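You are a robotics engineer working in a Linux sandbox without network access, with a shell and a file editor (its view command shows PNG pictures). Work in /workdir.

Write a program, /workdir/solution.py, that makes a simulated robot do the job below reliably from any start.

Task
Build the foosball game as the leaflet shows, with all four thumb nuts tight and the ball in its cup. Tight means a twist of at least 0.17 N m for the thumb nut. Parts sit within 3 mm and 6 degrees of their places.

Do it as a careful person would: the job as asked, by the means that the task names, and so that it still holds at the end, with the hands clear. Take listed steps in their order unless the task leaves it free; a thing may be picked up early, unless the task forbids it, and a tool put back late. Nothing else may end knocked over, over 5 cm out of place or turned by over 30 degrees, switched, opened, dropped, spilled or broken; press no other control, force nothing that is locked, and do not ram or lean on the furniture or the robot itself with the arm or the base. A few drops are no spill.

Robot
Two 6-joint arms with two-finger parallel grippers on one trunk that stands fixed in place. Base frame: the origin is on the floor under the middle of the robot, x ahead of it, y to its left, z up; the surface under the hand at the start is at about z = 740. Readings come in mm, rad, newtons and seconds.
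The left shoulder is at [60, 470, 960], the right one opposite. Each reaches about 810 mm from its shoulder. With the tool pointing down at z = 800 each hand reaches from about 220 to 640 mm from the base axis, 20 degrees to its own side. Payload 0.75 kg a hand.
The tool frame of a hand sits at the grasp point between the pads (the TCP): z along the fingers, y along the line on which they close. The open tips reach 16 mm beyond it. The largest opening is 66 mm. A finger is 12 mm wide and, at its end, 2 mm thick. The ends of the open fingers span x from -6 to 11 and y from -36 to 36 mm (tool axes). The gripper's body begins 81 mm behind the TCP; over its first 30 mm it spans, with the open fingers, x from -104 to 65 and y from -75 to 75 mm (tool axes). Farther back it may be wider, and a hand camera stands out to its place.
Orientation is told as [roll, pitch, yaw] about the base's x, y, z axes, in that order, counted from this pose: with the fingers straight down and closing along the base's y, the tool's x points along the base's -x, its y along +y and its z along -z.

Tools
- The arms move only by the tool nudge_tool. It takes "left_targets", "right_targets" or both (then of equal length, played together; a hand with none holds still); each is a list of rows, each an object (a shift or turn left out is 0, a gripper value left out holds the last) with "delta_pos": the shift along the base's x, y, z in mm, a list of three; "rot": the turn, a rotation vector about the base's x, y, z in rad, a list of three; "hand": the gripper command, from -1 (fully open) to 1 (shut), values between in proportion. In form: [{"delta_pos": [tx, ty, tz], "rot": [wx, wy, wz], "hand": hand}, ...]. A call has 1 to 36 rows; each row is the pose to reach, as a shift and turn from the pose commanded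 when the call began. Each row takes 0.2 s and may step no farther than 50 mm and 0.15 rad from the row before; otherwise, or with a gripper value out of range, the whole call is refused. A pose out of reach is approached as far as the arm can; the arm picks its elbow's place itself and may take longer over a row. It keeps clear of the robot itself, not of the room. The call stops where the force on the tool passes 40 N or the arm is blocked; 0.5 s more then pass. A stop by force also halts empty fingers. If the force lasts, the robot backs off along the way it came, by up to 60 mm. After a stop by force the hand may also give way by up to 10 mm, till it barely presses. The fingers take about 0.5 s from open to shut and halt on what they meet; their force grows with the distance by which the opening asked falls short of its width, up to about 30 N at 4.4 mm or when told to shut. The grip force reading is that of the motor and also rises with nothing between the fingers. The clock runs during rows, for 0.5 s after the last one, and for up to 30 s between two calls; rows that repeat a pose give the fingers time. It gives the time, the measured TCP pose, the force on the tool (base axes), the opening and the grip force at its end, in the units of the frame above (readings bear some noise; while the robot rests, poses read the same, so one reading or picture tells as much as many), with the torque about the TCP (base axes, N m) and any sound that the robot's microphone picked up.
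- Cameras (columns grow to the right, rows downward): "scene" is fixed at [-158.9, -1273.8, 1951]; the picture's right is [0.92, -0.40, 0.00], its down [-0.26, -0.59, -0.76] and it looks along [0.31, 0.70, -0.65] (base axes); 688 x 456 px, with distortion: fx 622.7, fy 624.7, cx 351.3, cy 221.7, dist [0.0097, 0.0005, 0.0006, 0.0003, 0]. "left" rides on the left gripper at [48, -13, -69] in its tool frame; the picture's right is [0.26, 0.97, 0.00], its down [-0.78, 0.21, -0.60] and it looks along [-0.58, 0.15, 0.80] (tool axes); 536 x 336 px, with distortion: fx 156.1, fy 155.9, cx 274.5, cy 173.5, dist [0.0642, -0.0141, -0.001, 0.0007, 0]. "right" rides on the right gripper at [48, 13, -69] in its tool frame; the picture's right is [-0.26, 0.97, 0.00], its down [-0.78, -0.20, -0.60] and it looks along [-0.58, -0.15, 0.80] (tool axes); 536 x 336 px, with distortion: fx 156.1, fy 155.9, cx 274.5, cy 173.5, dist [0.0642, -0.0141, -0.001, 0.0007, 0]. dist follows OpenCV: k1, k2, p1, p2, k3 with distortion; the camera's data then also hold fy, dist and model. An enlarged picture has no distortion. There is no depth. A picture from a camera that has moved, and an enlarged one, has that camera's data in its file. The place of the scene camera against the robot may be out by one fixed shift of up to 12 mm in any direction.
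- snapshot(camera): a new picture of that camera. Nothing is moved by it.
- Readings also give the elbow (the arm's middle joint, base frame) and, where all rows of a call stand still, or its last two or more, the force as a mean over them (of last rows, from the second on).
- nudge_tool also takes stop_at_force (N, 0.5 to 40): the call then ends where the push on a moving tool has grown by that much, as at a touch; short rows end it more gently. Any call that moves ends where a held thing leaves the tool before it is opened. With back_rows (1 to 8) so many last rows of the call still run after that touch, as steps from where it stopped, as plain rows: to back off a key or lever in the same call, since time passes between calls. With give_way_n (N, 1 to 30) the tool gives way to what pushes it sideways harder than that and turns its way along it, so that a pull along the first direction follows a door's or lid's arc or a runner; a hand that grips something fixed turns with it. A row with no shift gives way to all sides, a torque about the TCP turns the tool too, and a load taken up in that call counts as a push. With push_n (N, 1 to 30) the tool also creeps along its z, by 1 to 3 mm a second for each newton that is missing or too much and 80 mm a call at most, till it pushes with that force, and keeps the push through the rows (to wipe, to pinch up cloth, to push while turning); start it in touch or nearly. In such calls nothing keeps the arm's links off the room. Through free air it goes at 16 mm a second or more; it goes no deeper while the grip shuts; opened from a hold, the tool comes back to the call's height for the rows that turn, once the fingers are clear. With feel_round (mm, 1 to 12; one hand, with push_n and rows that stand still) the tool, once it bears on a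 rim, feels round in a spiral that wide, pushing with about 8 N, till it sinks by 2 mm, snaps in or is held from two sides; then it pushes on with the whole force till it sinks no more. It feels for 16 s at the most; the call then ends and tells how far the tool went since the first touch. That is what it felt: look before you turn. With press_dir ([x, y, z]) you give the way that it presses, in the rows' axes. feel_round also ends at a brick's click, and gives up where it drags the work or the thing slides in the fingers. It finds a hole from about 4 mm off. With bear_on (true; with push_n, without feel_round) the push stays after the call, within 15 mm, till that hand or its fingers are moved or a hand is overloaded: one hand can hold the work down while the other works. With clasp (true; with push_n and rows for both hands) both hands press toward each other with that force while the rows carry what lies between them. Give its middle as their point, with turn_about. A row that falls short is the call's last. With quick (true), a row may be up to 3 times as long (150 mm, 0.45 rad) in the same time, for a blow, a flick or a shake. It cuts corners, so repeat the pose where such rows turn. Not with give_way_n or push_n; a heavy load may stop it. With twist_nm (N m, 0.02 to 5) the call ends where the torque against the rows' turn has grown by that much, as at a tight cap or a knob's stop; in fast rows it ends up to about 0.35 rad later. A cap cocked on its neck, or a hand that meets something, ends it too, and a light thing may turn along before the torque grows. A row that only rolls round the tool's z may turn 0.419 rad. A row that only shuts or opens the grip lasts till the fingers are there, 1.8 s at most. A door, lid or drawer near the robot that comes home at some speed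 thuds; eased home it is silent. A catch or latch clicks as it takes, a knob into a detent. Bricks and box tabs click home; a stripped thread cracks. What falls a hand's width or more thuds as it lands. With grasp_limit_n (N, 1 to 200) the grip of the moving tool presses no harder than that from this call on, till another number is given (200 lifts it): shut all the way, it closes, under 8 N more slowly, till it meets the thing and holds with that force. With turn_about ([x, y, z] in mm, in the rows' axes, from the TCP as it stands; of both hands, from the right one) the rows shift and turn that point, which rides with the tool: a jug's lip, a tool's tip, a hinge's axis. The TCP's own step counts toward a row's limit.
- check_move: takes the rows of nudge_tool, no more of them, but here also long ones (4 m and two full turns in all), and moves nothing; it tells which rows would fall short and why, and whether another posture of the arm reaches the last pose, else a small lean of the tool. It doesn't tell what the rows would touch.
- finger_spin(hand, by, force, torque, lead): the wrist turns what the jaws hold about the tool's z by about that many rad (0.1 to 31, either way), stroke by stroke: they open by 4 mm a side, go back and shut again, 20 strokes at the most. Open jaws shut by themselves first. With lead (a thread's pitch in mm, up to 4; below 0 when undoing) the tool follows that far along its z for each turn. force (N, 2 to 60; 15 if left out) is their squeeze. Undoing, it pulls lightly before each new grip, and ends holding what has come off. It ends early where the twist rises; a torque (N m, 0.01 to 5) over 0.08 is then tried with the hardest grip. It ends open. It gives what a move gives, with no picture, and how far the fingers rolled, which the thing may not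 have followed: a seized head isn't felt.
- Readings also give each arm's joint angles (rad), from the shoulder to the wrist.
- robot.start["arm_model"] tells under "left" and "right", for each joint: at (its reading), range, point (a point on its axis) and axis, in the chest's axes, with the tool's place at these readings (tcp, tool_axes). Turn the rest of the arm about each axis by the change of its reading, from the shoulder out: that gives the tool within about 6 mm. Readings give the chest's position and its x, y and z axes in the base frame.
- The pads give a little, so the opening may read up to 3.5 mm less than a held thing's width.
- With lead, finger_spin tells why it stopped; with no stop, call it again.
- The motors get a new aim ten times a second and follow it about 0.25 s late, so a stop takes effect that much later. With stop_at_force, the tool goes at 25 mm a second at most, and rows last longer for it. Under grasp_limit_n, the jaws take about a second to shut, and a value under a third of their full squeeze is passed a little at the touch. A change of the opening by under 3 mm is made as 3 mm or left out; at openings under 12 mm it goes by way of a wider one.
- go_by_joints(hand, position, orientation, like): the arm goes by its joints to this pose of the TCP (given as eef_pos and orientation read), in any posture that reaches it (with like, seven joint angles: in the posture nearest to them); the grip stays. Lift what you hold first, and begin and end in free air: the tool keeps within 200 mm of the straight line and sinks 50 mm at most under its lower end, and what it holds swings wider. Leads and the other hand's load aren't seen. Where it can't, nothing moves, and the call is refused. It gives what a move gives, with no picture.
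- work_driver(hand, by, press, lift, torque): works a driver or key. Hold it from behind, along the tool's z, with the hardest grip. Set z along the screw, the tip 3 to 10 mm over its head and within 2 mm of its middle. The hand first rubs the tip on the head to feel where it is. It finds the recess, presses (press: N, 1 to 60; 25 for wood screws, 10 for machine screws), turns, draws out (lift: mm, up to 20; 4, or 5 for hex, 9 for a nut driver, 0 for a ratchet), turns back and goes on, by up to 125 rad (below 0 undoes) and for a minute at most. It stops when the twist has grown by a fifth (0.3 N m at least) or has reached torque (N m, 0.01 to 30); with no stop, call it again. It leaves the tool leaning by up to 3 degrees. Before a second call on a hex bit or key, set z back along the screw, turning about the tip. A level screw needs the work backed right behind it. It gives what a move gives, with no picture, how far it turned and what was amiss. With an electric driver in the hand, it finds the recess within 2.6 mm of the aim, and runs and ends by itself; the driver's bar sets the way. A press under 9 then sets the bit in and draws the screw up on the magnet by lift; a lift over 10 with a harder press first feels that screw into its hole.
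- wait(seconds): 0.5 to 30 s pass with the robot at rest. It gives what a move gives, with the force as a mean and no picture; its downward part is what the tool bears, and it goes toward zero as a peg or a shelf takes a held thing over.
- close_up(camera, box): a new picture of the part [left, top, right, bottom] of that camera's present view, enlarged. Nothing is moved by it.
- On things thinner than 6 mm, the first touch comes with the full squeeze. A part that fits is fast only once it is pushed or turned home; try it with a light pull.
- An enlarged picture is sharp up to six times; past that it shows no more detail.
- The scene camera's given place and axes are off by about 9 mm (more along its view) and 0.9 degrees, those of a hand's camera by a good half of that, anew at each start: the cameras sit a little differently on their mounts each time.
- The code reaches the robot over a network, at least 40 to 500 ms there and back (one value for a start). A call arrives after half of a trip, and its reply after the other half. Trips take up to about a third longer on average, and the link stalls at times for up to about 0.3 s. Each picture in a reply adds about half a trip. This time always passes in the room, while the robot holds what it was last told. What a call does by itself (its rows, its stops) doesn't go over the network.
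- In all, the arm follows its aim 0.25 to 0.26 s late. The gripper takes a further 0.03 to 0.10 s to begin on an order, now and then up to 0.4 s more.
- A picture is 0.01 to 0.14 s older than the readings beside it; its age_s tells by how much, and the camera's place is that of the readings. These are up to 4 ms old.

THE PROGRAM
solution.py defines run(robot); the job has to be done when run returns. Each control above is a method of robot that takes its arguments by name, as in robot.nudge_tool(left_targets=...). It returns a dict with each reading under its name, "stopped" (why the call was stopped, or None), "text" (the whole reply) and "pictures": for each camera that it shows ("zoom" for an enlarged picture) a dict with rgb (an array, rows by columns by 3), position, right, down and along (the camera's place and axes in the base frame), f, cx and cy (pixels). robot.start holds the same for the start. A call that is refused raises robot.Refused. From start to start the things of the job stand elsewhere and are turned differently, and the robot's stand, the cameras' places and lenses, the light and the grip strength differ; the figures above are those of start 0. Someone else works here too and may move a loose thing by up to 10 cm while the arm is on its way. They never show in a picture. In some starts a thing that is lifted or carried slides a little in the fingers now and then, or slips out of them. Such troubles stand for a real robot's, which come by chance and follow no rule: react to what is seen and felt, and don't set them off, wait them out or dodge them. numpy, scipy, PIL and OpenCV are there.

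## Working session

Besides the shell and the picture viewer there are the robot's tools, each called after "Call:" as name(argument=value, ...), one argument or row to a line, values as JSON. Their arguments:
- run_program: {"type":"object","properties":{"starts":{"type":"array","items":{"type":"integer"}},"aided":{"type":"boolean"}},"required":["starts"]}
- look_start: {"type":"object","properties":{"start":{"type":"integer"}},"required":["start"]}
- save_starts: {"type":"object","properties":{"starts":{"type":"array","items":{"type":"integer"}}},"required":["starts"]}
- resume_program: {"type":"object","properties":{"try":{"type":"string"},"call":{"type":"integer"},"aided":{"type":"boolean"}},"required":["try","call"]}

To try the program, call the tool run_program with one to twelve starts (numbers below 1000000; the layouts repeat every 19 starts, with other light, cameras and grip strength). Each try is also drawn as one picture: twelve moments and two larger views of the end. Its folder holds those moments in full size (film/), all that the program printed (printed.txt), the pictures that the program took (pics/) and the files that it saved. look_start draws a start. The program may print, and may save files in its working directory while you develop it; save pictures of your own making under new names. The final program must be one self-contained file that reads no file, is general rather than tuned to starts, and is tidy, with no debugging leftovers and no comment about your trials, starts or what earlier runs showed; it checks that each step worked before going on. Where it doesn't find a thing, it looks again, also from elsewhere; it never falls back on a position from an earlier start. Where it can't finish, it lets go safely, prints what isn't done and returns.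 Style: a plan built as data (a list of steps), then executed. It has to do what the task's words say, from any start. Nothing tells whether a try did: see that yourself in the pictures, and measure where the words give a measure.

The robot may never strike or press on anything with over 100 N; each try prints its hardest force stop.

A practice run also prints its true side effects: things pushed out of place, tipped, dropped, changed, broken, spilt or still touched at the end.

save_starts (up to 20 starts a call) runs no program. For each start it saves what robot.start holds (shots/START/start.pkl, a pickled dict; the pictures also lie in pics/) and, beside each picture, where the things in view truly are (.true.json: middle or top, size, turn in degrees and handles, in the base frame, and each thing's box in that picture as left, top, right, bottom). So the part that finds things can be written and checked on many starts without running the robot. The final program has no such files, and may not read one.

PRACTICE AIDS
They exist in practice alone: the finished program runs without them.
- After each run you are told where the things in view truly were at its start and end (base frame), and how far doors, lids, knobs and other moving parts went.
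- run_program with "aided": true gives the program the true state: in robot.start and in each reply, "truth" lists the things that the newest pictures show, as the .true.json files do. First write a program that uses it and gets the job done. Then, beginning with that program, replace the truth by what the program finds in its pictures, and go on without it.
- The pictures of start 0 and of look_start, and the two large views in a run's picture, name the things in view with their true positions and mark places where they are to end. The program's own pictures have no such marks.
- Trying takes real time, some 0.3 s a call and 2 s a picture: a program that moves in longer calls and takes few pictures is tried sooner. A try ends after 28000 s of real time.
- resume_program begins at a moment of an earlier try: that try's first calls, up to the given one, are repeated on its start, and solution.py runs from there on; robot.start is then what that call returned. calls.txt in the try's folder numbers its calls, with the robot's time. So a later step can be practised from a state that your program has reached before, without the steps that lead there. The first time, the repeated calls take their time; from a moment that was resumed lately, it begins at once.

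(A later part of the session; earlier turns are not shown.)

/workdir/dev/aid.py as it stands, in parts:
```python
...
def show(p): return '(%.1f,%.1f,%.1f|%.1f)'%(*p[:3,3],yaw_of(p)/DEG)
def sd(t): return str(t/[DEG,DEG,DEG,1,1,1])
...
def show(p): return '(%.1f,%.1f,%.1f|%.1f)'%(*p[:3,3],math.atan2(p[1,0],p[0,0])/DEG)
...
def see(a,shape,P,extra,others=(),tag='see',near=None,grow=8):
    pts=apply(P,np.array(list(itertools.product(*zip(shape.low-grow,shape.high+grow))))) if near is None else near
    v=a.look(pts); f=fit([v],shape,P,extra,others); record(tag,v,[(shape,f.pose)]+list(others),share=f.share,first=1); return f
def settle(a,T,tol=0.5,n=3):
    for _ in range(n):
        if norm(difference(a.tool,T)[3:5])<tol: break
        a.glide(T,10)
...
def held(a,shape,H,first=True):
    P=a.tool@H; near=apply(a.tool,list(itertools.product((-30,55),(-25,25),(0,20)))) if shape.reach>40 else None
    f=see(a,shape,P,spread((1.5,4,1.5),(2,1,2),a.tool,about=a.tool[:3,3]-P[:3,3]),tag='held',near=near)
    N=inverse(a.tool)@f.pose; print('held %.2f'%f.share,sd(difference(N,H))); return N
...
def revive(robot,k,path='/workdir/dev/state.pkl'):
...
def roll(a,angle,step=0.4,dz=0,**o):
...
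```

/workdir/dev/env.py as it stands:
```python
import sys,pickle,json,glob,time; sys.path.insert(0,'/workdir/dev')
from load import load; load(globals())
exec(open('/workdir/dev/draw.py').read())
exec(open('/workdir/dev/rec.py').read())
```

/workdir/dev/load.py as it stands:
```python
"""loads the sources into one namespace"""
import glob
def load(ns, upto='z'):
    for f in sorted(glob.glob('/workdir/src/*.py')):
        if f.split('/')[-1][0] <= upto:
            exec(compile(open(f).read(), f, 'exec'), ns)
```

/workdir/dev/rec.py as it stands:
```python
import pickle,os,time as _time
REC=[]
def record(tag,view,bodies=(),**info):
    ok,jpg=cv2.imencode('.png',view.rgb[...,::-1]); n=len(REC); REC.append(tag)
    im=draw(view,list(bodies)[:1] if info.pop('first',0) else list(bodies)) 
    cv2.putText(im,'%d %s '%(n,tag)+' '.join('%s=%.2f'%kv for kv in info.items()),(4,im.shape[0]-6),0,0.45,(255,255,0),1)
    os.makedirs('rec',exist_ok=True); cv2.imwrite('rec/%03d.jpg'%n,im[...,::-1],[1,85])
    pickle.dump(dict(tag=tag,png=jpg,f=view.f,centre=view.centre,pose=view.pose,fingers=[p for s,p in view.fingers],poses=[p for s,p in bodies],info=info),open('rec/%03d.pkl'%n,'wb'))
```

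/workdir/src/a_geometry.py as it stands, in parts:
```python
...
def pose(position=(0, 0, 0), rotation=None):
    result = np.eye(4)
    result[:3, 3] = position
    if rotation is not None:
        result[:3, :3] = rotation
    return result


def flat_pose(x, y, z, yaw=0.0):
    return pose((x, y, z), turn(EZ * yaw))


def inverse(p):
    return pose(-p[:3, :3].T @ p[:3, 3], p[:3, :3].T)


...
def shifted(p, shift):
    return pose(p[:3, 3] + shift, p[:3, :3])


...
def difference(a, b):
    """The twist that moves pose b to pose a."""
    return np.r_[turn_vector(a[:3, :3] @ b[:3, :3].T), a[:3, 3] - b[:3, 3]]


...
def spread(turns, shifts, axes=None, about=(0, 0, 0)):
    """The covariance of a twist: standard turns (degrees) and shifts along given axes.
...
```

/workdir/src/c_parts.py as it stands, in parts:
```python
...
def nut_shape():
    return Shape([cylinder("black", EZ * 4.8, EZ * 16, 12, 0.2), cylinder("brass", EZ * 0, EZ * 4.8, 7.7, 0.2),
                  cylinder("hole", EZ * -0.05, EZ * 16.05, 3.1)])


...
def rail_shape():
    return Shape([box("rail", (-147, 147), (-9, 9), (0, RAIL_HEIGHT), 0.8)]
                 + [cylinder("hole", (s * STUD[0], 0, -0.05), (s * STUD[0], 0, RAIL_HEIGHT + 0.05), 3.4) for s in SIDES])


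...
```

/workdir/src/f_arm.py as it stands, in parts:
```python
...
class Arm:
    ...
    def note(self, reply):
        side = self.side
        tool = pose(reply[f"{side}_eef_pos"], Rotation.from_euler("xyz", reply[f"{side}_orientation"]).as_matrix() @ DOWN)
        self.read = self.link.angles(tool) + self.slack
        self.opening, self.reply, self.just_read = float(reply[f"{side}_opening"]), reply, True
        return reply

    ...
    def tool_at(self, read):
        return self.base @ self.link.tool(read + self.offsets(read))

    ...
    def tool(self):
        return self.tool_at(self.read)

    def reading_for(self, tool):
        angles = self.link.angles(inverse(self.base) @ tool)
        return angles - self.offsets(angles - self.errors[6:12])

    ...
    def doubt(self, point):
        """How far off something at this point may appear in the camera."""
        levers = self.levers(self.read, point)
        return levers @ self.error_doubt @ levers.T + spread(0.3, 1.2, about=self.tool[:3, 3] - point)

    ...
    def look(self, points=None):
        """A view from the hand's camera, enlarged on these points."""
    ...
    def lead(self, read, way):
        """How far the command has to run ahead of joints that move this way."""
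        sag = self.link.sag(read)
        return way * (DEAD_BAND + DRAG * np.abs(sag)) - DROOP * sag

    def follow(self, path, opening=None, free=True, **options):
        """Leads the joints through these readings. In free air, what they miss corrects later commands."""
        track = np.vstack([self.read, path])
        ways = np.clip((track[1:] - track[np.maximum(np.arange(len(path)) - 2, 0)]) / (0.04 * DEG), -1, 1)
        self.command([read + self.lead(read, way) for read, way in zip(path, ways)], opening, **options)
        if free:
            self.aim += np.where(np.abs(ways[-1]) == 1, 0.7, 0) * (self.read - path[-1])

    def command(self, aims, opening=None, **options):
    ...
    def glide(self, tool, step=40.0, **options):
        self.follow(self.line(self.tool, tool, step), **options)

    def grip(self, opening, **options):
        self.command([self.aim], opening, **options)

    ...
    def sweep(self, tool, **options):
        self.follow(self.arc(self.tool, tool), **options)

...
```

View /tmp/m.png

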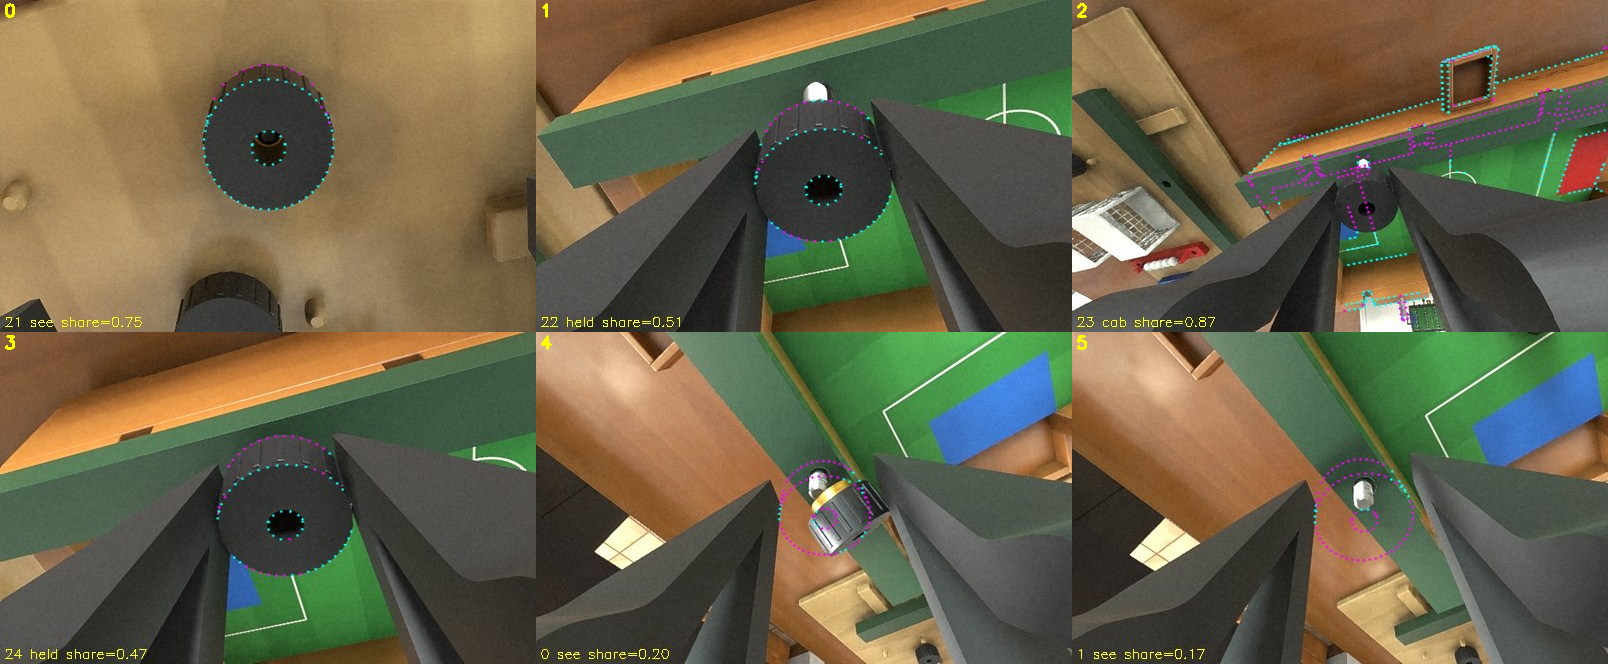

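```bash
cd /workdir; cat > solution.py <<'E'
exec(open('/workdir/dev/env.py').read()); exec(open('/workdir/dev/aid.py').read())
RAIL,NUT=rail_shape(),nut_shape()
def run(robot):
    arms,C,H=revive(robot,7); a=arms[1]
    T0=C@flat_pose(70,-79,103,math.pi/2)@inverse(H); out=[]
    def rel(): return (inverse(C)@a.tool@H)[:3,3]-(70,-79,103)
    for dx,dy in [(0,0),(0,0),(1,0),(0,1),(-1,0),(0,-1),(1,1),(-1,1),(-1,-1),(1,-1),(2,0),(0,2),(-2,0),(0,-2)]:
        T=shifted(T0,C[:3,:3]@(dx,dy,0))
        a.glide(shifted(a.tool,EZ*10),5,free=False); a.glide(shifted(T,EZ*6),3); a.glide(shifted(T,EZ*2),2); settle(a,shifted(T,EZ*2),0.3); p=rel()
        a.glide(shifted(T,-EZ*1),1,free=False); q=rel(); a.glide(shifted(T,-EZ*4),1,free=False)
        print(p,q,rel(),a.reply['right_ft_force'],a.reply['stopped'] or '')
E
```

```text
(no output)
```

Call:
resume_program(
  try="012_start7",
  call=85,
)

```text
start 7: the program ran to its end; ended at 232 s after 106 calls; force stops 0; side effects: mg nut0 is still touched; picture: runs/014_start7/film.png
truly, at the start (base frame, mm): foosball cabinet middle [420.0, -17.0, 791.0], turned -90.0 degrees; red keeper rod middle [370.0, 399.0, 787.0], turned -93.0 degrees; blue forward rod middle [413.0, 343.0, 787.0], turned 87.0 degrees; red forward rod middle [364.0, 294.0, 787.0], turned -93.0 degrees; blue keeper rod middle [407.0, 238.0, 787.0], turned 87.0 degrees; side rail middle [400.0, -243.0, 762.0], turned 0.0 degrees; goal middle [378.0, -340.0, 773.0], turned -90.0 degrees; red score bar middle [442.0, -373.0, 760.0], turned 0.0 degrees; side rail middle [422.0, -275.0, 762.0], turned 0.0 degrees; goal middle [378.0, -406.0, 773.0], turned -90.0 degrees; blue score bar middle [488.0, -373.0, 760.0], turned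 0.0 degrees; yellow ball middle [535.0, -370.0, 758.0], turned -90.0 degrees; thumb nut middle [272.0, -342.0, 756.0], turned -90.0 degrees; thumb nut middle [273.0, -454.0, 748.0], turned 12.0 degrees; thumb nut middle [533.0, -438.0, 756.0], turned 117.0 degrees; thumb nut middle [312.0, -362.0, 756.0], turned 71.0 degrees
truly, at the end (base frame, mm): foosball cabinet middle [418.0, -19.0, 791.0], turned -90.0 degrees; red keeper rod middle [370.0, 399.0, 787.0], turned -93.0 degrees; blue forward rod middle [413.0, 343.0, 787.0], turned 87.0 degrees; red forward rod middle [364.0, 294.0, 787.0], turned -93.0 degrees; blue keeper rod middle [407.0, 238.0, 787.0], turned 87.0 degrees; side rail middle [354.0, -19.0, 828.0], turned 90.0 degrees; goal middle [377.0, -341.0, 773.0], turned -90.0 degrees; red score bar middle [441.0, -373.0, 760.0], turned 0.0 degrees; side rail middle [421.0, -276.0, 762.0], turned 0.0 degrees; goal middle [377.0, -407.0, 773.0], turned -90.0 degrees; thumb nut middle [353.0, -86.0, 851.0], turned -90.0 degrees; thumb nut middle [273.0, -454.0, 748.0], turned 12.0 degrees; thumb nut middle [311.0, -363.0, 756.0], turned 72.0 degrees; foosball parts board middle [399.0, -331.0, 748.0], turned -90.0 degrees; rod board middle [389.0, 319.0, 769.0], turned -93.0 degrees; foosball leaflet middle [723.0, 37.0, 873.0], turned -97.0 degrees
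[0.19 0.21 1.44] [ 0.45 -0.59 -1.46] [ 0.45 -0.26 -3.06] [-3.4, -5.8, 4.6] 
[1.26 0.02 2.04] [-0.2  -0.1  -0.27] [-1.09  0.38 -0.1 ] [1.9, 1.5, 13.1] 
[0.82 0.74 2.02] [ 0.57  0.13 -0.09] [ 1.63 -0.74 -3.14] [-1.9, -2.3, 8.2] 
[-0.99  2.48  2.6 ] [-0.48  1.24 -0.07] [-0.34  1.14 -0.16] [-4.6, -6.1, 8.7] 
[-1.21 -0.22  3.14] [-1.26 -0.04 -0.07] [-1.84  0.45 -0.08] [2.9, 5.2, 11.8] 
[-0.09  0.43  2.31] [-0.3  -0.56 -0.08] [-0.62 -0.33 -0.19] [4.2, 4.6, 12.8] 
[0.98 1.86 2.03] [ 0.59  1.17 -0.19] [ 0.59  1.17 -0.19] [-5.9, -9.2, 7.0] 
[-0.77  1.    1.04] [-1.82  1.67 -0.27] [-2.02  1.79 -0.27] [3.7, 4.4, 12.1] 
[-0.76 -0.78  2.14] [-1.04 -1.29 -0.06] [-1.37 -0.92 -0.18] [0.0, 1.1, 11.6] 
[ 0.95 -0.93  2.42] [ 1.81 -1.34 -1.25] [ 2.11 -1.33 -3.25] [0.6, 1.1, 8.1] 
[1.94 0.14 0.71] [1.63 0.64 0.02] [ 0.88  1.49 -0.09] [6.6, 7.9, 9.7] 
[0.28 2.16 2.15] [-1.33  2.91 -0.1 ] [-1.33  2.91 -0.1 ] [-3.3, -4.4, 5.9] 
[-2.61  0.86  1.83] [-2.71  0.76 -0.17] [-2.91  0.96 -0.26] [2.1, 2.1, 11.7] 
[ 0.09 -1.98  2.02] [-0.31 -2.02 -0.06] [-0.49 -1.78 -0.06] [1.4, 1.8, 12.0]
```

```bash
cd /workdir; cat >> dev/aid.py <<'E'
def said(r):
    L=r['text'].split('\n'); return ' | '.join(l for l in L if not l.startswith(('left_','right_','chest','time_s','right j','left j','truth')))[:400]
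E
cat > solution.py <<'E'
exec(open('/workdir/dev/env.py').read()); exec(open('/workdir/dev/aid.py').read())
RAIL,NUT=rail_shape(),nut_shape()
def run(robot):
    arms,C,H=revive(robot,7); a=arms[1]
    T0=C@flat_pose(71.2,-79.9,103,math.pi/2)@inverse(H); out=[]
    def rel(): return (inverse(C)@a.tool@H)[:3,3]-(71.2,-79.9,103)
    for dx,dy in [(2,0),(0,2),(-2,0),(0,-2),(2.5,2.5),(-2.5,-2.5)]:
        T=shifted(T0,C[:3,:3]@(dx,dy,0))
        a.glide(shifted(a.tool,EZ*12),5,free=False); a.glide(shifted(T,EZ*6),3); a.glide(shifted(T,EZ*2),2); settle(a,shifted(T,EZ*2),0.3); p=rel()
        t=a.reply['time_s']
        r=a.note(robot.nudge_tool(right_targets=[{}]*3,push_n=5,feel_round=4)); a.aim=a.read+a.lead(a.read,np.zeros(6))
        print(p,rel(),a.reply['right_ft_force'],'%.1f'%(r['time_s']-t),said(r))
E
```

```text
(no output)
```

Call:
resume_program(
  try="012_start7",
  call=85,
)

```text
start 7: the program ran to its end; ended at 261 s after 40 calls; force stops 0; side effects: mg rail0 is still touched; mg nut0 is still touched; picture: runs/015_start7/film.png
truly, at the start (base frame, mm): foosball cabinet middle [420.0, -17.0, 791.0], turned -90.0 degrees; red keeper rod middle [370.0, 399.0, 787.0], turned -93.0 degrees; blue forward rod middle [413.0, 343.0, 787.0], turned 87.0 degrees; red forward rod middle [364.0, 294.0, 787.0], turned -93.0 degrees; blue keeper rod middle [407.0, 238.0, 787.0], turned 87.0 degrees; side rail middle [400.0, -243.0, 762.0], turned 0.0 degrees; goal middle [378.0, -340.0, 773.0], turned -90.0 degrees; red score bar middle [442.0, -373.0, 760.0], turned 0.0 degrees; side rail middle [422.0, -275.0, 762.0], turned 0.0 degrees; goal middle [378.0, -406.0, 773.0], turned -90.0 degrees; blue score bar middle [488.0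, -373.0, 760.0], turned 0.0 degrees; yellow ball middle [535.0, -370.0, 758.0], turned -90.0 degrees; thumb nut middle [272.0, -342.0, 756.0], turned -90.0 degrees; thumb nut middle [273.0, -454.0, 748.0], turned 12.0 degrees; thumb nut middle [533.0, -438.0, 756.0], turned 117.0 degrees; thumb nut middle [312.0, -362.0, 756.0], turned 71.0 degrees
truly, at the end (base frame, mm): foosball cabinet middle [419.0, -14.0, 791.0], turned -92.0 degrees; red keeper rod middle [370.0, 399.0, 787.0], turned -93.0 degrees; blue forward rod middle [413.0, 343.0, 787.0], turned 87.0 degrees; red forward rod middle [364.0, 294.0, 787.0], turned -93.0 degrees; blue keeper rod middle [407.0, 238.0, 787.0], turned 87.0 degrees; side rail middle [354.0, -11.0, 828.0], turned 88.0 degrees; goal middle [377.0, -341.0, 773.0], turned -90.0 degrees; red score bar middle [441.0, -373.0, 760.0], turned 0.0 degrees; side rail middle [421.0, -276.0, 762.0], turned 0.0 degrees; goal middle [377.0, -407.0, 773.0], turned -90.0 degrees; thumb nut middle [363.0, -78.0, 847.0], turned -99.0 degrees; thumb nut middle [273.0, -454.0, 748.0], turned 12.0 degrees; thumb nut middle [311.0, -363.0, 756.0], turned 72.0 degrees; foosball parts board middle [399.0, -331.0, 748.0], turned -90.0 degrees; rod board middle [389.0, 319.0, 769.0], turned -93.0 degrees; foosball leaflet middle [723.0, 37.0, 873.0], turned -97.0 degrees
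[0.83 0.57 4.17] [-3.7   1.49 -0.53] [-9.0, -8.0, 9.9] 18.4 the right tool went since the first touch: [-2.4, 0.2, -0.4]
[0.01 0.95 0.55] [ -3.84  11.98 -10.92] [1.3, 2.0, 0.9] 16.3 the right tool went since the first touch: [5.6, -2.2, -10.4] | stopped in row 3 (right hand): it sank and bears again, or is held from two sides; the commanded pose is now the measured one
[-2.    0.22  0.44] [-2.76  5.24 -5.72] [1.2, 0.7, 8.6] 17.6 the right tool went since the first touch: [4.5, 0.6, -3.9]
[-0.23 -3.3   2.53] [ 7.72 -3.76 -5.2 ] [7.1, 13.3, 10.3] 17.6 the right tool went since the first touch: [-1.5, -8.8, -2.6]
[2.48 3.4  1.83] [ -1.18   8.4  -11.13] [1.4, -1.5, 8.8] 18.2 the right tool went since the first touch: [0.2, 0.5, -0.3]
[-2.35 -1.49  3.42] [ -9.78   6.19 -10.65] [0.7, 1.6, 0.4] 16.2 the right tool went since the first touch: [4.9, 3.2, -7.6] | stopped in row 3 (right hand): it sank and bears again, or is held from two sides; the commanded pose is now the measured one
```

```bash
cd /workdir; cat > solution.py <<'E'
exec(open('/workdir/dev/env.py').read()); exec(open('/workdir/dev/aid.py').read())
RAIL,NUT=rail_shape(),nut_shape()
def run(robot):
    arms,C,H=revive(robot,7); a=arms[1]
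    T0=C@flat_pose(71.2,-79.9,123,math.pi/2)@inverse(H); rng=np.random.default_rng(0)
    a.glide(shifted(T0,EZ*12),5,free=False); log=[]
    for k in range(18):
        T=shifted(T0,np.r_[rng.normal(size=2)*1.5,0]); q=a.reading_for(T); u=(a.reading_for(shifted(T,EZ*10))-q)/10
        if k==0: print(u/DEG*10)
        u=np.where(u>=0,1,-1)*np.maximum(np.abs(u),0.025*DEG); line=''
        plan=[[(10,),(8,6),(4.5,3),(2,1,0)],[(10,),(8,6,4),(2,0)],[(10,),(9,8,7,6,5,4),(3,2,1,0,0,0)]][k//6]
        for i,hs in enumerate(plan):
            path=[q+u*h for h in hs]; a.follow(path,free=i>0)
            e=difference(a.tool,a.tool_at(path[-1])); line+=' %5.1f %5.1f %5.1f |'%tuple(e[3:]) if i else ''
        ej=(a.read-q)/DEG
        a.note(robot.wait(seconds=1)); e=difference(a.tool,T); print(line,e[3:].round(1),ej)
E
```

```text
(no output)
```

Call:
resume_program(
  try="012_start7",
  call=85,
)

```text
start 7: the program ran to its end; ended at 217 s after 79 calls; force stops 0; side effects: mg nut0 is still touched; picture: runs/016_start7/film.png
truly, at the start (base frame, mm): foosball cabinet middle [420.0, -17.0, 791.0], turned -90.0 degrees; red keeper rod middle [370.0, 399.0, 787.0], turned -93.0 degrees; blue forward rod middle [413.0, 343.0, 787.0], turned 87.0 degrees; red forward rod middle [364.0, 294.0, 787.0], turned -93.0 degrees; blue keeper rod middle [407.0, 238.0, 787.0], turned 87.0 degrees; side rail middle [400.0, -243.0, 762.0], turned 0.0 degrees; goal middle [378.0, -340.0, 773.0], turned -90.0 degrees; red score bar middle [442.0, -373.0, 760.0], turned 0.0 degrees; side rail middle [422.0, -275.0, 762.0], turned 0.0 degrees; goal middle [378.0, -406.0, 773.0], turned -90.0 degrees; blue score bar middle [488.0, -373.0, 760.0], turned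 0.0 degrees; yellow ball middle [535.0, -370.0, 758.0], turned -90.0 degrees; thumb nut middle [272.0, -342.0, 756.0], turned -90.0 degrees; thumb nut middle [273.0, -454.0, 748.0], turned 12.0 degrees; thumb nut middle [533.0, -438.0, 756.0], turned 117.0 degrees; thumb nut middle [312.0, -362.0, 756.0], turned 71.0 degrees
truly, at the end (base frame, mm): foosball cabinet middle [420.0, -17.0, 791.0], turned -90.0 degrees; red keeper rod middle [370.0, 399.0, 787.0], turned -93.0 degrees; blue forward rod middle [413.0, 343.0, 787.0], turned 87.0 degrees; red forward rod middle [364.0, 294.0, 787.0], turned -93.0 degrees; blue keeper rod middle [407.0, 238.0, 787.0], turned 87.0 degrees; side rail middle [356.0, -16.0, 828.0], turned 90.0 degrees; goal middle [377.0, -341.0, 773.0], turned -90.0 degrees; red score bar middle [441.0, -373.0, 760.0], turned 0.0 degrees; side rail middle [421.0, -276.0, 762.0], turned 0.0 degrees; goal middle [377.0, -407.0, 773.0], turned -90.0 degrees; blue score bar middle [487.0, -373.0, 760.0], turned 0.0 degrees; thumb nut middle [354.0, -88.0, 870.0], turned -91.0 degrees; thumb nut middle [273.0, -454.0, 748.0], turned 12.0 degrees; thumb nut middle [311.0, -363.0, 756.0], turned 72.0 degrees; foosball parts board middle [399.0, -331.0, 748.0], turned -90.0 degrees; rod board middle [389.0, 319.0, 769.0], turned -93.0 degrees
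[-0.   -0.72 -0.83  0.    1.55 -0.01]
   1.1   0.7  -0.1 |   0.6  -0.8  -0.3 |  -0.4   0.4  -0.5 | [-0.6  0.2 -0.9] [ 0.04 -0.    0.1   0.06 -0.19  0.09]
   1.0  -0.9   0.5 |  -0.6  -0.1  -0.1 |   1.0   1.0   0.7 | [1.1 1.1 0.6] [-0.03  0.19 -0.47  0.01  0.27 -0.36]
  -0.7  -1.3  -0.4 |   0.1   0.3  -0.2 |  -1.1   0.5  -0.5 | [-1.1  0.2 -1. ] [ 0.06  0.    0.11  0.21 -0.09  0.05]
   0.4   0.1   0.2 |  -0.7   0.0  -0.1 |  -0.0   0.3   0.7 | [-0.1  0.1  0.3] [ 0.03 -0.01 -0.12 -0.01  0.13  0.04]
   1.1  -0.1  -1.6 |  -0.4  -0.4  -0.9 |   0.7   0.0   0.6 | [ 0.5 -0.2  0.2] [-0.05 -0.08  0.01 -0.03 -0.09 -0.03]
   0.2   0.2   1.2 |   0.1  -1.1  -1.3 |  -1.0   0.2  -0.3 | [-1.1  0.2 -0.6] [ 0.11  0.1  -0.1   0.01  0.25  0.12]
   0.2  -0.2   1.6 |   0.6   0.2  -0.1 | [ 0.1  0.1 -1.3] [-0.04  0.1  -0.16 -0.01  0.06 -0.13]
   0.5  -0.7  -0.4 |  -0.6   0.5  -0.6 | [-0.8  0.4 -0.9] [ 0.17 -0.05  0.2  -0.19 -0.31 -0.37]
   0.7  -1.1   0.3 |   0.6   1.4   1.2 | [0.3 1.2 0.5] [ 0.14 -0.02 -0.21 -0.24 -0.07  0.41]
  -0.3   0.3   0.9 |   0.5   0.1   0.2 | [ 0.3 -0.  -0.2] [-0.03 -0.04  0.02 -0.03 -0.14  0.05]
   0.5  -0.1   0.5 |  -0.7  -0.6  -0.2 | [-0.8 -0.7 -0.7] [ 0.   -0.08  0.18  0.04  0.01  0.06]
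  -0.1   0.8  -0.5 |   0.2  -1.0  -1.3 | [ 0.1 -1.1 -1.6] [-0.02  0.11  0.08 -0.2   0.03 -0.15]
   0.0   0.6   1.4 |  -0.2  -0.7  -1.2 | [-0.3 -0.8 -1.5] [ 0.07  0.13  0.03 -0.25  0.11  0.36]
   0.2   1.1   1.0 |   0.3  -0.2   0.1 | [ 0.1 -0.4 -0.3] [-0.04 -0.01 -0.02 -0.01  0.02 -0.02]
   0.1  -0.3   0.4 |  -0.5  -0.3  -0.9 | [-0.6 -0.4 -1.3] [ 0.04  0.1   0.02 -0.04  0.09  0.13]
   0.2  -0.6   0.0 |  -0.3   0.1   0.6 | [-0.5  0.   0.1] [ 0.   -0.02 -0.11  0.08  0.19 -0.02]
  -0.2   1.3   0.6 |   0.2  -0.1  -0.6 | [-0.  -0.3 -1. ] [-0.04  0.12 -0.08  0.05  0.07 -0.04]
   0.4   0.3   0.3 |  -0.3  -1.4  -1.6 | [-0.4 -1.5 -1.9] [-0.04 -0.01  0.36 -0.08 -0.18  0.01]
```

```bash
cd /workdir; cat > solution.py <<'E'
exec(open('/workdir/dev/env.py').read()); exec(open('/workdir/dev/aid.py').read())
def run(robot):
    arms,C,H=revive(robot,7); a=arms[1]
    def go(rows):
        r=robot.nudge_tool(right_targets=[dict(delta_pos=list(map(float,d))) for d in rows]); return np.r_[r['right_eef_pos'],np.array(r['right_orientation'])*1000]
    go([(0,0,20),(0,0,40)]); p0=go([(0,0,-5),(0,0,-10)])
    print('cycles'); 
    for k in range(7): print((go([(-3,2,10),(-3,2,10),(-1.5,1,5),(0,0,0)])-p0).round(1))
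    print('still')
    for k in range(5): print((go([(0,0,0)])-p0).round(1))
    print('steps down 0.5')
    for k in range(12): print((go([(0.15,-0.1,-0.5)])-p0).round(1))
E
```

```text
(no output)
```

Call:
resume_program(
  try="012_start7",
  call=85,
)

```text
start 7: the program ran to its end; ended at 143 s after 26 calls; force stops 0; side effects: mg nut0 is still touched; picture: runs/017_start7/film.png
truly, at the start (base frame, mm): foosball cabinet middle [420.0, -17.0, 791.0], turned -90.0 degrees; red keeper rod middle [370.0, 399.0, 787.0], turned -93.0 degrees; blue forward rod middle [413.0, 343.0, 787.0], turned 87.0 degrees; red forward rod middle [364.0, 294.0, 787.0], turned -93.0 degrees; blue keeper rod middle [407.0, 238.0, 787.0], turned 87.0 degrees; side rail middle [400.0, -243.0, 762.0], turned 0.0 degrees; goal middle [378.0, -340.0, 773.0], turned -90.0 degrees; red score bar middle [442.0, -373.0, 760.0], turned 0.0 degrees; side rail middle [422.0, -275.0, 762.0], turned 0.0 degrees; goal middle [378.0, -406.0, 773.0], turned -90.0 degrees; blue score bar middle [488.0, -373.0, 760.0], turned 0.0 degrees; yellow ball middle [535.0, -370.0, 758.0], turned -90.0 degrees; thumb nut middle [272.0, -342.0, 756.0], turned -90.0 degrees; thumb nut middle [273.0, -454.0, 748.0], turned 12.0 degrees; thumb nut middle [533.0, -438.0, 756.0], turned 117.0 degrees; thumb nut middle [312.0, -362.0, 756.0], turned 71.0 degrees
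truly, at the end (base frame, mm): foosball cabinet middle [420.0, -17.0, 791.0], turned -90.0 degrees; red keeper rod middle [370.0, 399.0, 787.0], turned -93.0 degrees; blue forward rod middle [413.0, 343.0, 787.0], turned 87.0 degrees; red forward rod middle [364.0, 294.0, 787.0], turned -93.0 degrees; blue keeper rod middle [407.0, 238.0, 787.0], turned 87.0 degrees; side rail middle [356.0, -16.0, 828.0], turned 90.0 degrees; goal middle [377.0, -341.0, 773.0], turned -90.0 degrees; red score bar middle [441.0, -373.0, 760.0], turned 0.0 degrees; side rail middle [421.0, -276.0, 762.0], turned 0.0 degrees; goal middle [377.0, -407.0, 773.0], turned -90.0 degrees; blue score bar middle [487.0, -373.0, 760.0], turned 0.0 degrees; thumb nut middle [355.0, -86.0, 867.0], turned -91.0 degrees; thumb nut middle [273.0, -454.0, 748.0], turned 12.0 degrees; thumb nut middle [311.0, -363.0, 756.0], turned 72.0 degrees; foosball parts board middle [399.0, -331.0, 748.0], turned -90.0 degrees; rod board middle [389.0, 319.0, 769.0], turned -93.0 degrees
cycles
[-1.3  1.5  0.4  2.  -2.  -2. ]
[-1.3  1.4  0.5  0.  -2.  -2. ]
[-1.5  1.5  0.7  2.  -2.  -2. ]
[-1.7  1.2  0.8  0.  -2.  -2. ]
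[-1.7  0.8  0.8  0.  -2.  -2. ]
[-1.5  0.6  0.9  0.  -2.  -2. ]
[-0.9  0.8  1.4  2.  -4.  -2. ]
still
[-0.8  0.8  1.3  2.  -4.  -2. ]
[-0.9  0.7  1.2  2.  -4.  -2. ]
[-0.9  0.6  1.1  2.  -4.  -2. ]
[-0.9  0.5  1.   2.  -4.  -2. ]
[-0.9  0.4  1.   2.  -4.  -2. ]
steps down 0.5
[-0.9  0.3  0.9  2.  -4.  -2. ]
[-1.   0.3  1.   2.  -4.  -2. ]
[-0.9  0.5  0.6  3.  -4.  -2. ]
[-0.8  0.4  0.5  4.  -5.  -2. ]
[-1.   0.4  0.3  3.  -4.  -2. ]
[-0.8  0.6  0.   5.  -6.  -2. ]
[-0.8  0.5 -0.1  5.  -6.  -2. ]
[-0.7  0.6 -0.3  5.  -6.  -2. ]
[-0.4  0.9 -0.5  7.  -7.  -2. ]
[-0.5  0.8 -0.7  5.  -7.  -2. ]
[-0.5  0.7 -0.8  5.  -7.  -2. ]
[-0.2  0.9 -0.9  9.  -9.  -2. ]
```

```bash
cd /workdir; cat >> dev/aid.py <<'E'
def peck(a,T,depth,lift=7):
    q=a.reading_for(T); u=(a.reading_for(shifted(T,EZ*10))-q)/10
    w=np.where(u>=0,1,-1)*np.maximum(np.abs(u),0.045*DEG); up=a.reading_for(shifted(a.tool,EZ*max(0,lift+T[2,3]-a.tool[2,3])))
    path=[up,up]+[q+w*h for h in(lift,lift,lift*0.65,lift*0.35,lift*0.12,0)]+[q-u*h for h in(depth/3,depth*2/3,depth)]
    aims=[r+a.lead(r,np.sign(u)*(np.abs(u)>0.01*DEG)) for r in path[:2]]+[r+a.lead(r,np.sign(w)) for r in path[2:4]]+[r+a.lead(r,-np.sign(w)) for r in path[4:]]
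    a.command(aims)
E
cat > solution.py <<'E'
exec(open('/workdir/dev/env.py').read()); exec(open('/workdir/dev/aid.py').read())
RAIL,NUT=rail_shape(),nut_shape()
def run(robot):
    arms,C,H=revive(robot,7); a=arms[1]
    T0=C@flat_pose(71.2,-79.9,103,math.pi/2)@inverse(H)
    def rel(): return (inverse(C)@a.tool@H)[:3,3]-(71.2,-79.9,103)
    def s(tag): r=a.reply; print(tag,'roll %.2f'%a.read[5],rel(),r['right_ft_force'],r['right_moment'][2],r['right_opening'],(r['stopped'] or '')[:90])
    b=np.zeros(3)
    for k in range(9):
        peck(a,shifted(T0,b),4.5); b-=0.7*(a.tool-T0)[:3,3]*[1,1,0]; s('peck')
        if rel()[2]<-2 and k>4: break
    pickle.dump(([(x.errors,x.error_doubt,x.aim,x.slack,x.given_mount) for x in arms],C,H),open('/workdir/dev/state2.pkl','wb'))
    a.note(robot.wait(seconds=0.5))
    roll(a,-2.9-a.read[5]); s('back')
    for k in range(7):
        for j in range(2):
            r=roll(a,2.85,twist_nm=0.3); s('turn')
            if r['stopped']: break
        if r['stopped']: print(said(r)); break
        a.grip(33); s('open')
        if k in(0,1,3): f=see(a,NUT,a.tool@H,spread((3,3,0),(1,1,5)),[],grow=20); print('nut',show(inverse(C)@f.pose),(inverse(C)@f.pose)[:3,2])
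        roll(a,-2.9-a.read[5]); a.grip(0); s('regrip')
        if a.opening<15: break
    a.grip(40); a.glide(shifted(a.tool,EZ*60)); see(a,NUT,C@pose((70,-79,96)),spread((3,3,0),(1,1,5)),[],grow=20)
E
```

```text
(no output)
```

Call:
resume_program(
  try="012_start7",
  call=85,
)

```text
start 7: the program ran to its end; ended at 160 s after 20 calls; force stops 0; side effects: none; picture: runs/018_start7/film.png
truly, at the start (base frame, mm): foosball cabinet middle [420.0, -17.0, 791.0], turned -90.0 degrees; red keeper rod middle [370.0, 399.0, 787.0], turned -93.0 degrees; blue forward rod middle [413.0, 343.0, 787.0], turned 87.0 degrees; red forward rod middle [364.0, 294.0, 787.0], turned -93.0 degrees; blue keeper rod middle [407.0, 238.0, 787.0], turned 87.0 degrees; side rail middle [400.0, -243.0, 762.0], turned 0.0 degrees; goal middle [378.0, -340.0, 773.0], turned -90.0 degrees; red score bar middle [442.0, -373.0, 760.0], turned 0.0 degrees; side rail middle [422.0, -275.0, 762.0], turned 0.0 degrees; goal middle [378.0, -406.0, 773.0], turned -90.0 degrees; blue score bar middle [488.0, -373.0, 760.0], turned 0.0 degrees; yellow ball middle [535.0, -370.0, 758.0], turned -90.0 degrees; thumb nut middle [272.0, -342.0, 756.0], turned -90.0 degrees; thumb nut middle [273.0, -454.0, 748.0], turned 12.0 degrees; thumb nut middle [533.0, -438.0, 756.0], turned 117.0 degrees; thumb nut middle [312.0, -362.0, 756.0], turned 71.0 degrees
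truly, at the end (base frame, mm): foosball cabinet middle [417.0, -20.0, 791.0], turned -90.0 degrees; red keeper rod middle [370.0, 399.0, 787.0], turned -93.0 degrees; blue forward rod middle [413.0, 343.0, 787.0], turned 87.0 degrees; red forward rod middle [364.0, 294.0, 787.0], turned -93.0 degrees; blue keeper rod middle [407.0, 238.0, 787.0], turned 87.0 degrees; side rail middle [352.0, -19.0, 828.0], turned 90.0 degrees; goal middle [377.0, -341.0, 773.0], turned -90.0 degrees; red score bar middle [441.0, -373.0, 760.0], turned 0.0 degrees; side rail middle [421.0, -276.0, 762.0], turned 0.0 degrees; blue score bar middle [487.0, -373.0, 760.0], turned 0.0 degrees; thumb nut middle [400.0, -82.0, 776.0], turned -43.0 degrees; thumb nut middle [273.0, -454.0, 748.0], turned 12.0 degrees; thumb nut middle [311.0, -363.0, 756.0], turned 72.0 degrees; foosball parts board middle [399.0, -331.0, 748.0], turned -90.0 degrees; rod board middle [389.0, 319.0, 769.0], turned -93.0 degrees; foosball leaflet middle [723.0, 37.0, 873.0], turned -97.0 degrees
peck roll 0.90 [-0.22  2.49 -0.59] [2.0, 3.4, 12.7] 0.02 23.0 
peck roll 0.90 [-0.21  0.13 -3.48] [2.2, 1.6, 6.0] -0.03 23.0 
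peck roll 0.90 [-0.3   0.58 -0.31] [4.1, 5.7, 13.6] -0.03 23.0 
peck roll 0.90 [ 1.17 -0.8  -3.47] [0.3, 0.4, 10.1] -0.04 23.0 
peck roll 0.90 [-0.31  0.45 -0.27] [0.5, 0.1, 12.1] -0.01 23.0 
peck roll 0.90 [-0.28  0.38 -0.29] [2.4, 1.7, 13.4] -0.02 23.0 
peck roll 0.90 [-0.42  0.29 -0.38] [4.5, 3.7, 13.3] -0.05 23.0 
peck roll 0.90 [ 0.28  0.27 -0.3 ] [3.8, 5.0, 13.9] -0.03 23.0 
peck roll 0.90 [-0.07 -0.22 -0.29] [3.1, 3.1, 12.5] -0.03 23.0 
back roll -2.89 [-2.69 -9.14 -2.71] [-8.3, -8.1, 9.7] -0.13 23.0 
turn roll -0.06 [ 0.69  1.84 -2.61] [0.5, -0.1, 9.4] 0.0 23.0 
turn roll 2.79 [ 7.02  3.26 -3.16] [-5.7, -11.4, 9.2] 0.15 23.0 
open roll 2.80 [ 2.22 -2.69 -7.01] [-5.0, -5.8, 3.4] 0.04 33.1 
nut (70.5,-81.7,93.0|-18.8) [-0.05  0.03  1.  ]
regrip roll -2.90 [ 2.02 -2.13 -8.73] [-1.9, -4.2, 1.4] -0.01 5.5
```

```bash
cd /workdir; cat >> dev/aid.py <<'E'
def seek(a,T0,depth,sigma=1.3,catch=0.8,n=25,say=None):
    g=np.arange(-5,5.01,0.2); X,Y=np.meshgrid(g,g,indexing='ij'); P=1/(1+(X**2+Y**2)/(3*sigma**2))**2.5; b=np.zeros(3)
    for k in range(n):
        i=np.unravel_index(cv2.GaussianBlur(P,(0,0),3).argmax(),P.shape); want=np.array([g[i[0]],g[i[1]],0])
        peck(a,shifted(T0,want+b),depth); e=(a.tool-T0)[:3,3]
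        if say: say('peck want %s'%want[:2])
        if e[2]<-2: return k+1
        b-=0.5*(e-want)*[1,1,0]
        P=cv2.GaussianBlur(P*(1-0.92/(1+np.exp((np.hypot(X-e[0],Y-e[1])-catch)/0.15))),(0,0),0.6)
    return 0
E
python3 - <<'E'
s=open('/workdir/solution.py').read()
a=s.index("    b=np.zeros(3)"); b=s.index("    pickle.dump")
s=s[:a]+"    if not seek(a,T0,4.5,say=s): return\n"+s[b:]
open('/workdir/solution.py','w').write(s)
E
```

```text
(no output)
```

Call:
resume_program(
  try="012_start7",
  call=85,
)

```text
start 7: the program ran to its end; ended at 139 s after 13 calls; force stops 0; side effects: mg nut0 is still touched; picture: runs/019_start7/film.png
truly, at the start (base frame, mm): foosball cabinet middle [420.0, -17.0, 791.0], turned -90.0 degrees; red keeper rod middle [370.0, 399.0, 787.0], turned -93.0 degrees; blue forward rod middle [413.0, 343.0, 787.0], turned 87.0 degrees; red forward rod middle [364.0, 294.0, 787.0], turned -93.0 degrees; blue keeper rod middle [407.0, 238.0, 787.0], turned 87.0 degrees; side rail middle [400.0, -243.0, 762.0], turned 0.0 degrees; goal middle [378.0, -340.0, 773.0], turned -90.0 degrees; red score bar middle [442.0, -373.0, 760.0], turned 0.0 degrees; side rail middle [422.0, -275.0, 762.0], turned 0.0 degrees; goal middle [378.0, -406.0, 773.0], turned -90.0 degrees; blue score bar middle [488.0, -373.0, 760.0], turned 0.0 degrees; yellow ball middle [535.0, -370.0, 758.0], turned -90.0 degrees; thumb nut middle [272.0, -342.0, 756.0], turned -90.0 degrees; thumb nut middle [273.0, -454.0, 748.0], turned 12.0 degrees; thumb nut middle [533.0, -438.0, 756.0], turned 117.0 degrees; thumb nut middle [312.0, -362.0, 756.0], turned 71.0 degrees
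truly, at the end (base frame, mm): foosball cabinet middle [406.0, -24.0, 791.0], turned -93.0 degrees; red keeper rod middle [370.0, 399.0, 787.0], turned -93.0 degrees; blue forward rod middle [413.0, 343.0, 787.0], turned 87.0 degrees; red forward rod middle [364.0, 294.0, 787.0], turned -93.0 degrees; blue keeper rod middle [407.0, 238.0, 787.0], turned 87.0 degrees; side rail middle [341.0, -21.0, 828.0], turned 87.0 degrees; goal middle [377.0, -341.0, 773.0], turned -90.0 degrees; red score bar middle [441.0, -373.0, 760.0], turned 0.0 degrees; side rail middle [421.0, -276.0, 762.0], turned 0.0 degrees; goal middle [377.0, -407.0, 773.0], turned -90.0 degrees; blue score bar middle [487.0, -373.0, 760.0], turned 0.0 degrees; thumb nut middle [336.0, -91.0, 848.0], turned 169.0 degrees; thumb nut middle [273.0, -454.0, 748.0], turned 12.0 degrees; thumb nut middle [311.0, -363.0, 756.0], turned 72.0 degrees; foosball parts board middle [399.0, -331.0, 748.0], turned -90.0 degrees; rod board middle [389.0, 319.0, 769.0], turned -93.0 degrees
peck want [0. 0.] roll 0.90 [-0.22  2.49 -0.59] [2.0, 3.4, 12.7] 0.02 23.0 
peck want [0. 0.] roll 0.90 [-0.25  0.34 -3.46] [5.3, 5.8, 7.9] -0.03 23.0 
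back roll -1.97 [11.3 14.  -5.3] [-4.1, -4.5, -1.1] 0.06 0.0 stopped in row 8 (right hand): the held thing left the tool; the commanded pose is now the
turn roll 0.87 [15.15 11.95 -3.63] [-11.0, -13.8, 0.5] 0.12 0.0 
turn roll 3.05 [10.44 13.85 -7.78] [7.1, 7.8, -0.8] 0.08 0.0 
open roll 3.06 [17.97 23.85 -7.34] [10.0, 7.2, 0.5] 0.01 32.4 
nut (89.7,-56.4,100.8|-37.9) [ 0.01 -0.01  1.  ]
regrip roll -2.89 [14.79 14.83 -9.  ] [-3.0, -4.1, -3.7] 0.01 0.0
```

```bash
cd /workdir; cat > solution.py <<'E'
exec(open('/workdir/dev/env.py').read()); exec(open('/workdir/dev/aid.py').read())
RAIL,NUT=rail_shape(),nut_shape()
def run(robot):
    arms,C,H=revive(robot,7); a=arms[1]; print('H',H[:3,3],H[:3,2])
    a.glide(shifted(a.tool,EZ*24),8,free=False)
    N=C@flat_pose(70,-79,103,math.pi/2+3.55); T0=N@inverse(H); a.sweep(shifted(T0,EZ*24)); rail=(RAIL,C@flat_pose(0,-79,82,0))
    H=held(a,NUT,H); p=N[:3,3]
    v=a.look(p+np.array(list(itertools.product((-80,80),(-80,80),(-30,0))))); f=fit([v],CABINET,C,a.doubt(C[:3,3])+spread((0,0,1),(3,3,0)),[(NUT,a.tool@H),rail]); record('cab',v,[(CABINET,f.pose),(NUT,a.tool@H),rail],share=f.share,first=1)
    print('cab %.2f'%f.share,sd(difference(f.pose,C))); C=f.pose; N=C@flat_pose(70,-79,103,math.pi/2+3.55); T0=N@inverse(H)
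    def rel(): return (inverse(C)@a.tool@H)[:3,3]-(70,-79,103)
    def s(tag): r=a.reply; print(tag,'roll %.2f'%a.read[5],rel(),r['right_ft_force'],r['right_moment'][2],r['right_opening'],(r['stopped'] or '')[:90],r.get('sound',''))
    if not seek(a,T0,4.5,say=s): return
    pickle.dump(([(x.errors,x.error_doubt,x.aim,x.slack,x.given_mount) for x in arms],C,H),open('/workdir/dev/state2.pkl','wb'))
    a.note(robot.wait(seconds=0.5))
    for j in range(5):
        r=roll(a,1.1); s('turn')
        if r['stopped']: return
    a.glide(a.tool,free=False); s('unload')
    a.grip(33); s('open')
    f=see(a,NUT,a.tool@H,spread((3,3,0),(1,1,5)),[rail],grow=20); print('nut',show(inverse(C)@f.pose),(inverse(C)@f.pose)[:3,2])
    roll(a,-2.9-a.read[5]); s('back')
    pickle.dump(([(x.errors,x.error_doubt,x.aim,x.slack,x.given_mount) for x in arms],C,H),open('/workdir/dev/state3.pkl','wb'))
    a.note(robot.wait(seconds=0.5))
    for k in range(3):
        t=a.reply['time_s']; r=a.note(robot.finger_spin(hand='right',by=30,lead=1.0,torque=0.25)); print(said(r),r['time_s']-t); s('spun')
        f=see(a,NUT,f.pose,spread((3,3,0),(1,1,5)),[rail],grow=20); print('nut',show(inverse(C)@f.pose),(inverse(C)@f.pose)[:3,2])
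E
```

```text
(no output)
```

Call:
resume_program(
  try="012_start7",
  call=85,
)

```text
start 7: the program ran to its end; ended at 235 s after 26 calls; force stops 0; side effects: mg nut0 is still touched; picture: runs/020_start7/film.png
truly, at the start (base frame, mm): foosball cabinet middle [420.0, -17.0, 791.0], turned -90.0 degrees; red keeper rod middle [370.0, 399.0, 787.0], turned -93.0 degrees; blue forward rod middle [413.0, 343.0, 787.0], turned 87.0 degrees; red forward rod middle [364.0, 294.0, 787.0], turned -93.0 degrees; blue keeper rod middle [407.0, 238.0, 787.0], turned 87.0 degrees; side rail middle [400.0, -243.0, 762.0], turned 0.0 degrees; goal middle [378.0, -340.0, 773.0], turned -90.0 degrees; red score bar middle [442.0, -373.0, 760.0], turned 0.0 degrees; side rail middle [422.0, -275.0, 762.0], turned 0.0 degrees; goal middle [378.0, -406.0, 773.0], turned -90.0 degrees; blue score bar middle [488.0, -373.0, 760.0], turned 0.0 degrees; yellow ball middle [535.0, -370.0, 758.0], turned -90.0 degrees; thumb nut middle [272.0, -342.0, 756.0], turned -90.0 degrees; thumb nut middle [273.0, -454.0, 748.0], turned 12.0 degrees; thumb nut middle [533.0, -438.0, 756.0], turned 117.0 degrees; thumb nut middle [312.0, -362.0, 756.0], turned 71.0 degrees
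truly, at the end (base frame, mm): foosball cabinet middle [417.0, -21.0, 791.0], turned -90.0 degrees; red keeper rod middle [370.0, 399.0, 787.0], turned -93.0 degrees; blue forward rod middle [413.0, 343.0, 787.0], turned 87.0 degrees; red forward rod middle [364.0, 294.0, 787.0], turned -93.0 degrees; blue keeper rod middle [407.0, 238.0, 787.0], turned 87.0 degrees; side rail middle [352.0, -20.0, 828.0], turned 90.0 degrees; goal middle [377.0, -341.0, 773.0], turned -90.0 degrees; red score bar middle [441.0, -373.0, 760.0], turned 0.0 degrees; side rail middle [421.0, -276.0, 762.0], turned 0.0 degrees; goal middle [377.0, -407.0, 773.0], turned -90.0 degrees; blue score bar middle [487.0, -373.0, 760.0], turned 0.0 degrees; thumb nut middle [351.0, -90.0, 846.0], turned 153.0 degrees; thumb nut middle [273.0, -454.0, 748.0], turned 12.0 degrees; thumb nut middle [311.0, -363.0, 756.0], turned 72.0 degrees; foosball parts board middle [399.0, -331.0, 748.0], turned -90.0 degrees; rod board middle [389.0, 319.0, 769.0], turned -93.0 degrees
H [ 0.17 -0.22 17.83] [-0.02  0.02 -1.  ]
held 0.82 [-0.11 -0.65 -0.05 -0.29  0.15  0.16]
cab 0.91 [ 0.05 -0.08  0.02 -0.12 -1.05 -0.02]
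peck want [0. 0.] roll -2.65 [ 0.27  3.41 -0.19] [4.7, 5.5, 11.2] 0.02 21.4  
peck want [0. 0.] roll -2.65 [0.99 0.65 0.16] [2.2, 1.7, 12.1] -0.04 21.4  
peck want [-0.2  0.2] roll -2.64 [-0.19  0.26  0.02] [0.8, 0.1, 12.3] -0.01 21.4  
peck want [-1.   0.2] roll -2.64 [-0.42 -0.15 -0.18] [5.1, 4.9, 12.5] -0.02 21.4  
peck want [-1.2 -0.6] roll -2.64 [ 1.56 -1.49 -3.04] [3.1, 2.6, 7.5] -0.03 21.4  
turn roll -1.54 [ 2.08 -1.35 -3.23] [-3.2, -4.9, 4.7] 0.06 21.4  
turn roll -0.44 [ 2.13 -1.73 -3.62] [-1.2, -3.3, 6.5] 0.01 21.4  
turn roll 0.66 [ 1.91 -2.2  -3.81] [-6.7, -8.5, 2.8] 0.09 21.4  
turn roll 1.75 [ 1.79 -2.23 -4.1 ] [-4.8, -7.1, 2.9] 0.07 21.4  
turn roll 2.85 [ 1.54 -1.94 -4.41] [-1.2, -1.7, 2.7] 0.08 21.4  
unload roll 2.85 [ 1.45 -2.04 -4.22] [2.8, 1.9, -1.4] 0.03 21.4  
open roll 2.85 [ 1.45 -2.04 -4.22] [2.0, 2.4, -1.1] -0.08 33.5  
nut (71.4,-80.4,98.7|-21.7) [ 0.01 -0.01  1.  ]
back roll -2.89 [ 1.4  -0.04 -4.71] [3.9, 6.3, -1.5] -0.02 33.5  
fingers rolled: 5.463 | strokes: 5 | stopped: the arm has no room for the strokes 27.799999999999983
spun roll 3.06 [ 1.21 -0.8  -4.91] [-0.7, 0.6, -0.1] 0.03 22.6 the arm has no room for the strokes 
nut (73.7,-81.7,98.3|-21.7) [ 0.02 -0.02  1.  ]
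fingers rolled: 0.052 | strokes: 3 | stopped: the arm has no room for the strokes 23.900000000000006
spun roll 1.92 [ 2.2  -3.54 -4.9 ] [1.5, 0.8, 2.3] 0.03 21.8 the arm has no room for the strokes 
nut (72.1,-81.2,98.2|-21.8) [0.02 0.01 1.  ]
fingers rolled: 0.75 | strokes: 4 | stopped: the arm has no room for the strokes 29.30000000000001
spun roll 3.06 [-0.18 -1.02 -4.75] [1.8, 3.3, -0.4] 0.03 22.2 the arm has no room for the strokes 
nut (73.3,-81.7,97.8|-21.8) [ 0.02 -0.01  1.  ]
```

```bash
cd /workdir; cat -n runs/020_start7/calls.txt | sed -n 100,112p; cat > solution.py <<'E'
exec(open('/workdir/dev/env.py').read()); exec(open('/workdir/dev/aid.py').read())
RAIL,NUT=rail_shape(),nut_shape()
def run(robot):
    arms,C,H=revive(robot,7,'/workdir/dev/state3.pkl'); a=arms[1]; rail=(RAIL,C@flat_pose(0,-79,82,0)); log=[]
    def rel(): return (inverse(C)@a.tool@H)[:3,3]-(70,-79,103)
    def s(tag):
        r=a.reply; log.append((a.aim.copy(),a.read.copy(),r['right_ft_force'],r['right_moment'],r['right_joint angles']))
        if tag: print(tag,'roll %.2f'%a.read[5],rel().round(1),r['right_ft_force'],r['right_moment'][2],r['right_opening'],(r['stopped'] or '')[:90],r.get('sound',''))
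    for k in range(9):
        a.grip(0); s('shut' if k==0 else '')
        if a.opening<15: break
        r=roll(a,5.7,dz=-1.1,twist_nm=0.3); s('turn')
        if r['stopped']: print(said(r)); break
        a.grip(33); s('')
        roll(a,-2.9-a.read[5]); s('')
    pickle.dump(([(x.errors,x.error_doubt,x.aim,x.slack,x.given_mount) for x in arms],C,H),open('/workdir/dev/state4.pkl','wb'))
    a.grip(33); roll(a,-2.9-a.read[5]); a.grip(0); s('again')
    for k in range(8): roll(a,0.03); s('step')
    a.grip(33); f=see(a,NUT,C@pose((71,-80,94)),spread((3,3,0),(2,2,3)),[rail],grow=20); print('nut',show(inverse(C)@f.pose))
    a.glide(shifted(a.tool,EZ*50),free=False); rng=np.random.default_rng(1); q=a.aim.copy()
    for k in range(14): a.command([q+rng.normal(size=6)*0.03]); s('')
    pickle.dump(log,open('/workdir/dev/log.pkl','wb'))
E
```

```text
   100	100 147.0 s nudge_tool
   101	101 147.8 s nudge_tool
   102	102 148.9 s nudge_tool
   103	103 149.0 s close_up
   104	104 152.8 s nudge_tool
   105	105 153.9 s wait
   106	106 181.7 s finger_spin
   107	107 181.8 s close_up
   108	108 205.6 s finger_spin
   109	109 205.7 s close_up
   110	110 234.9 s finger_spin
   111	111 235.0 s close_up
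```

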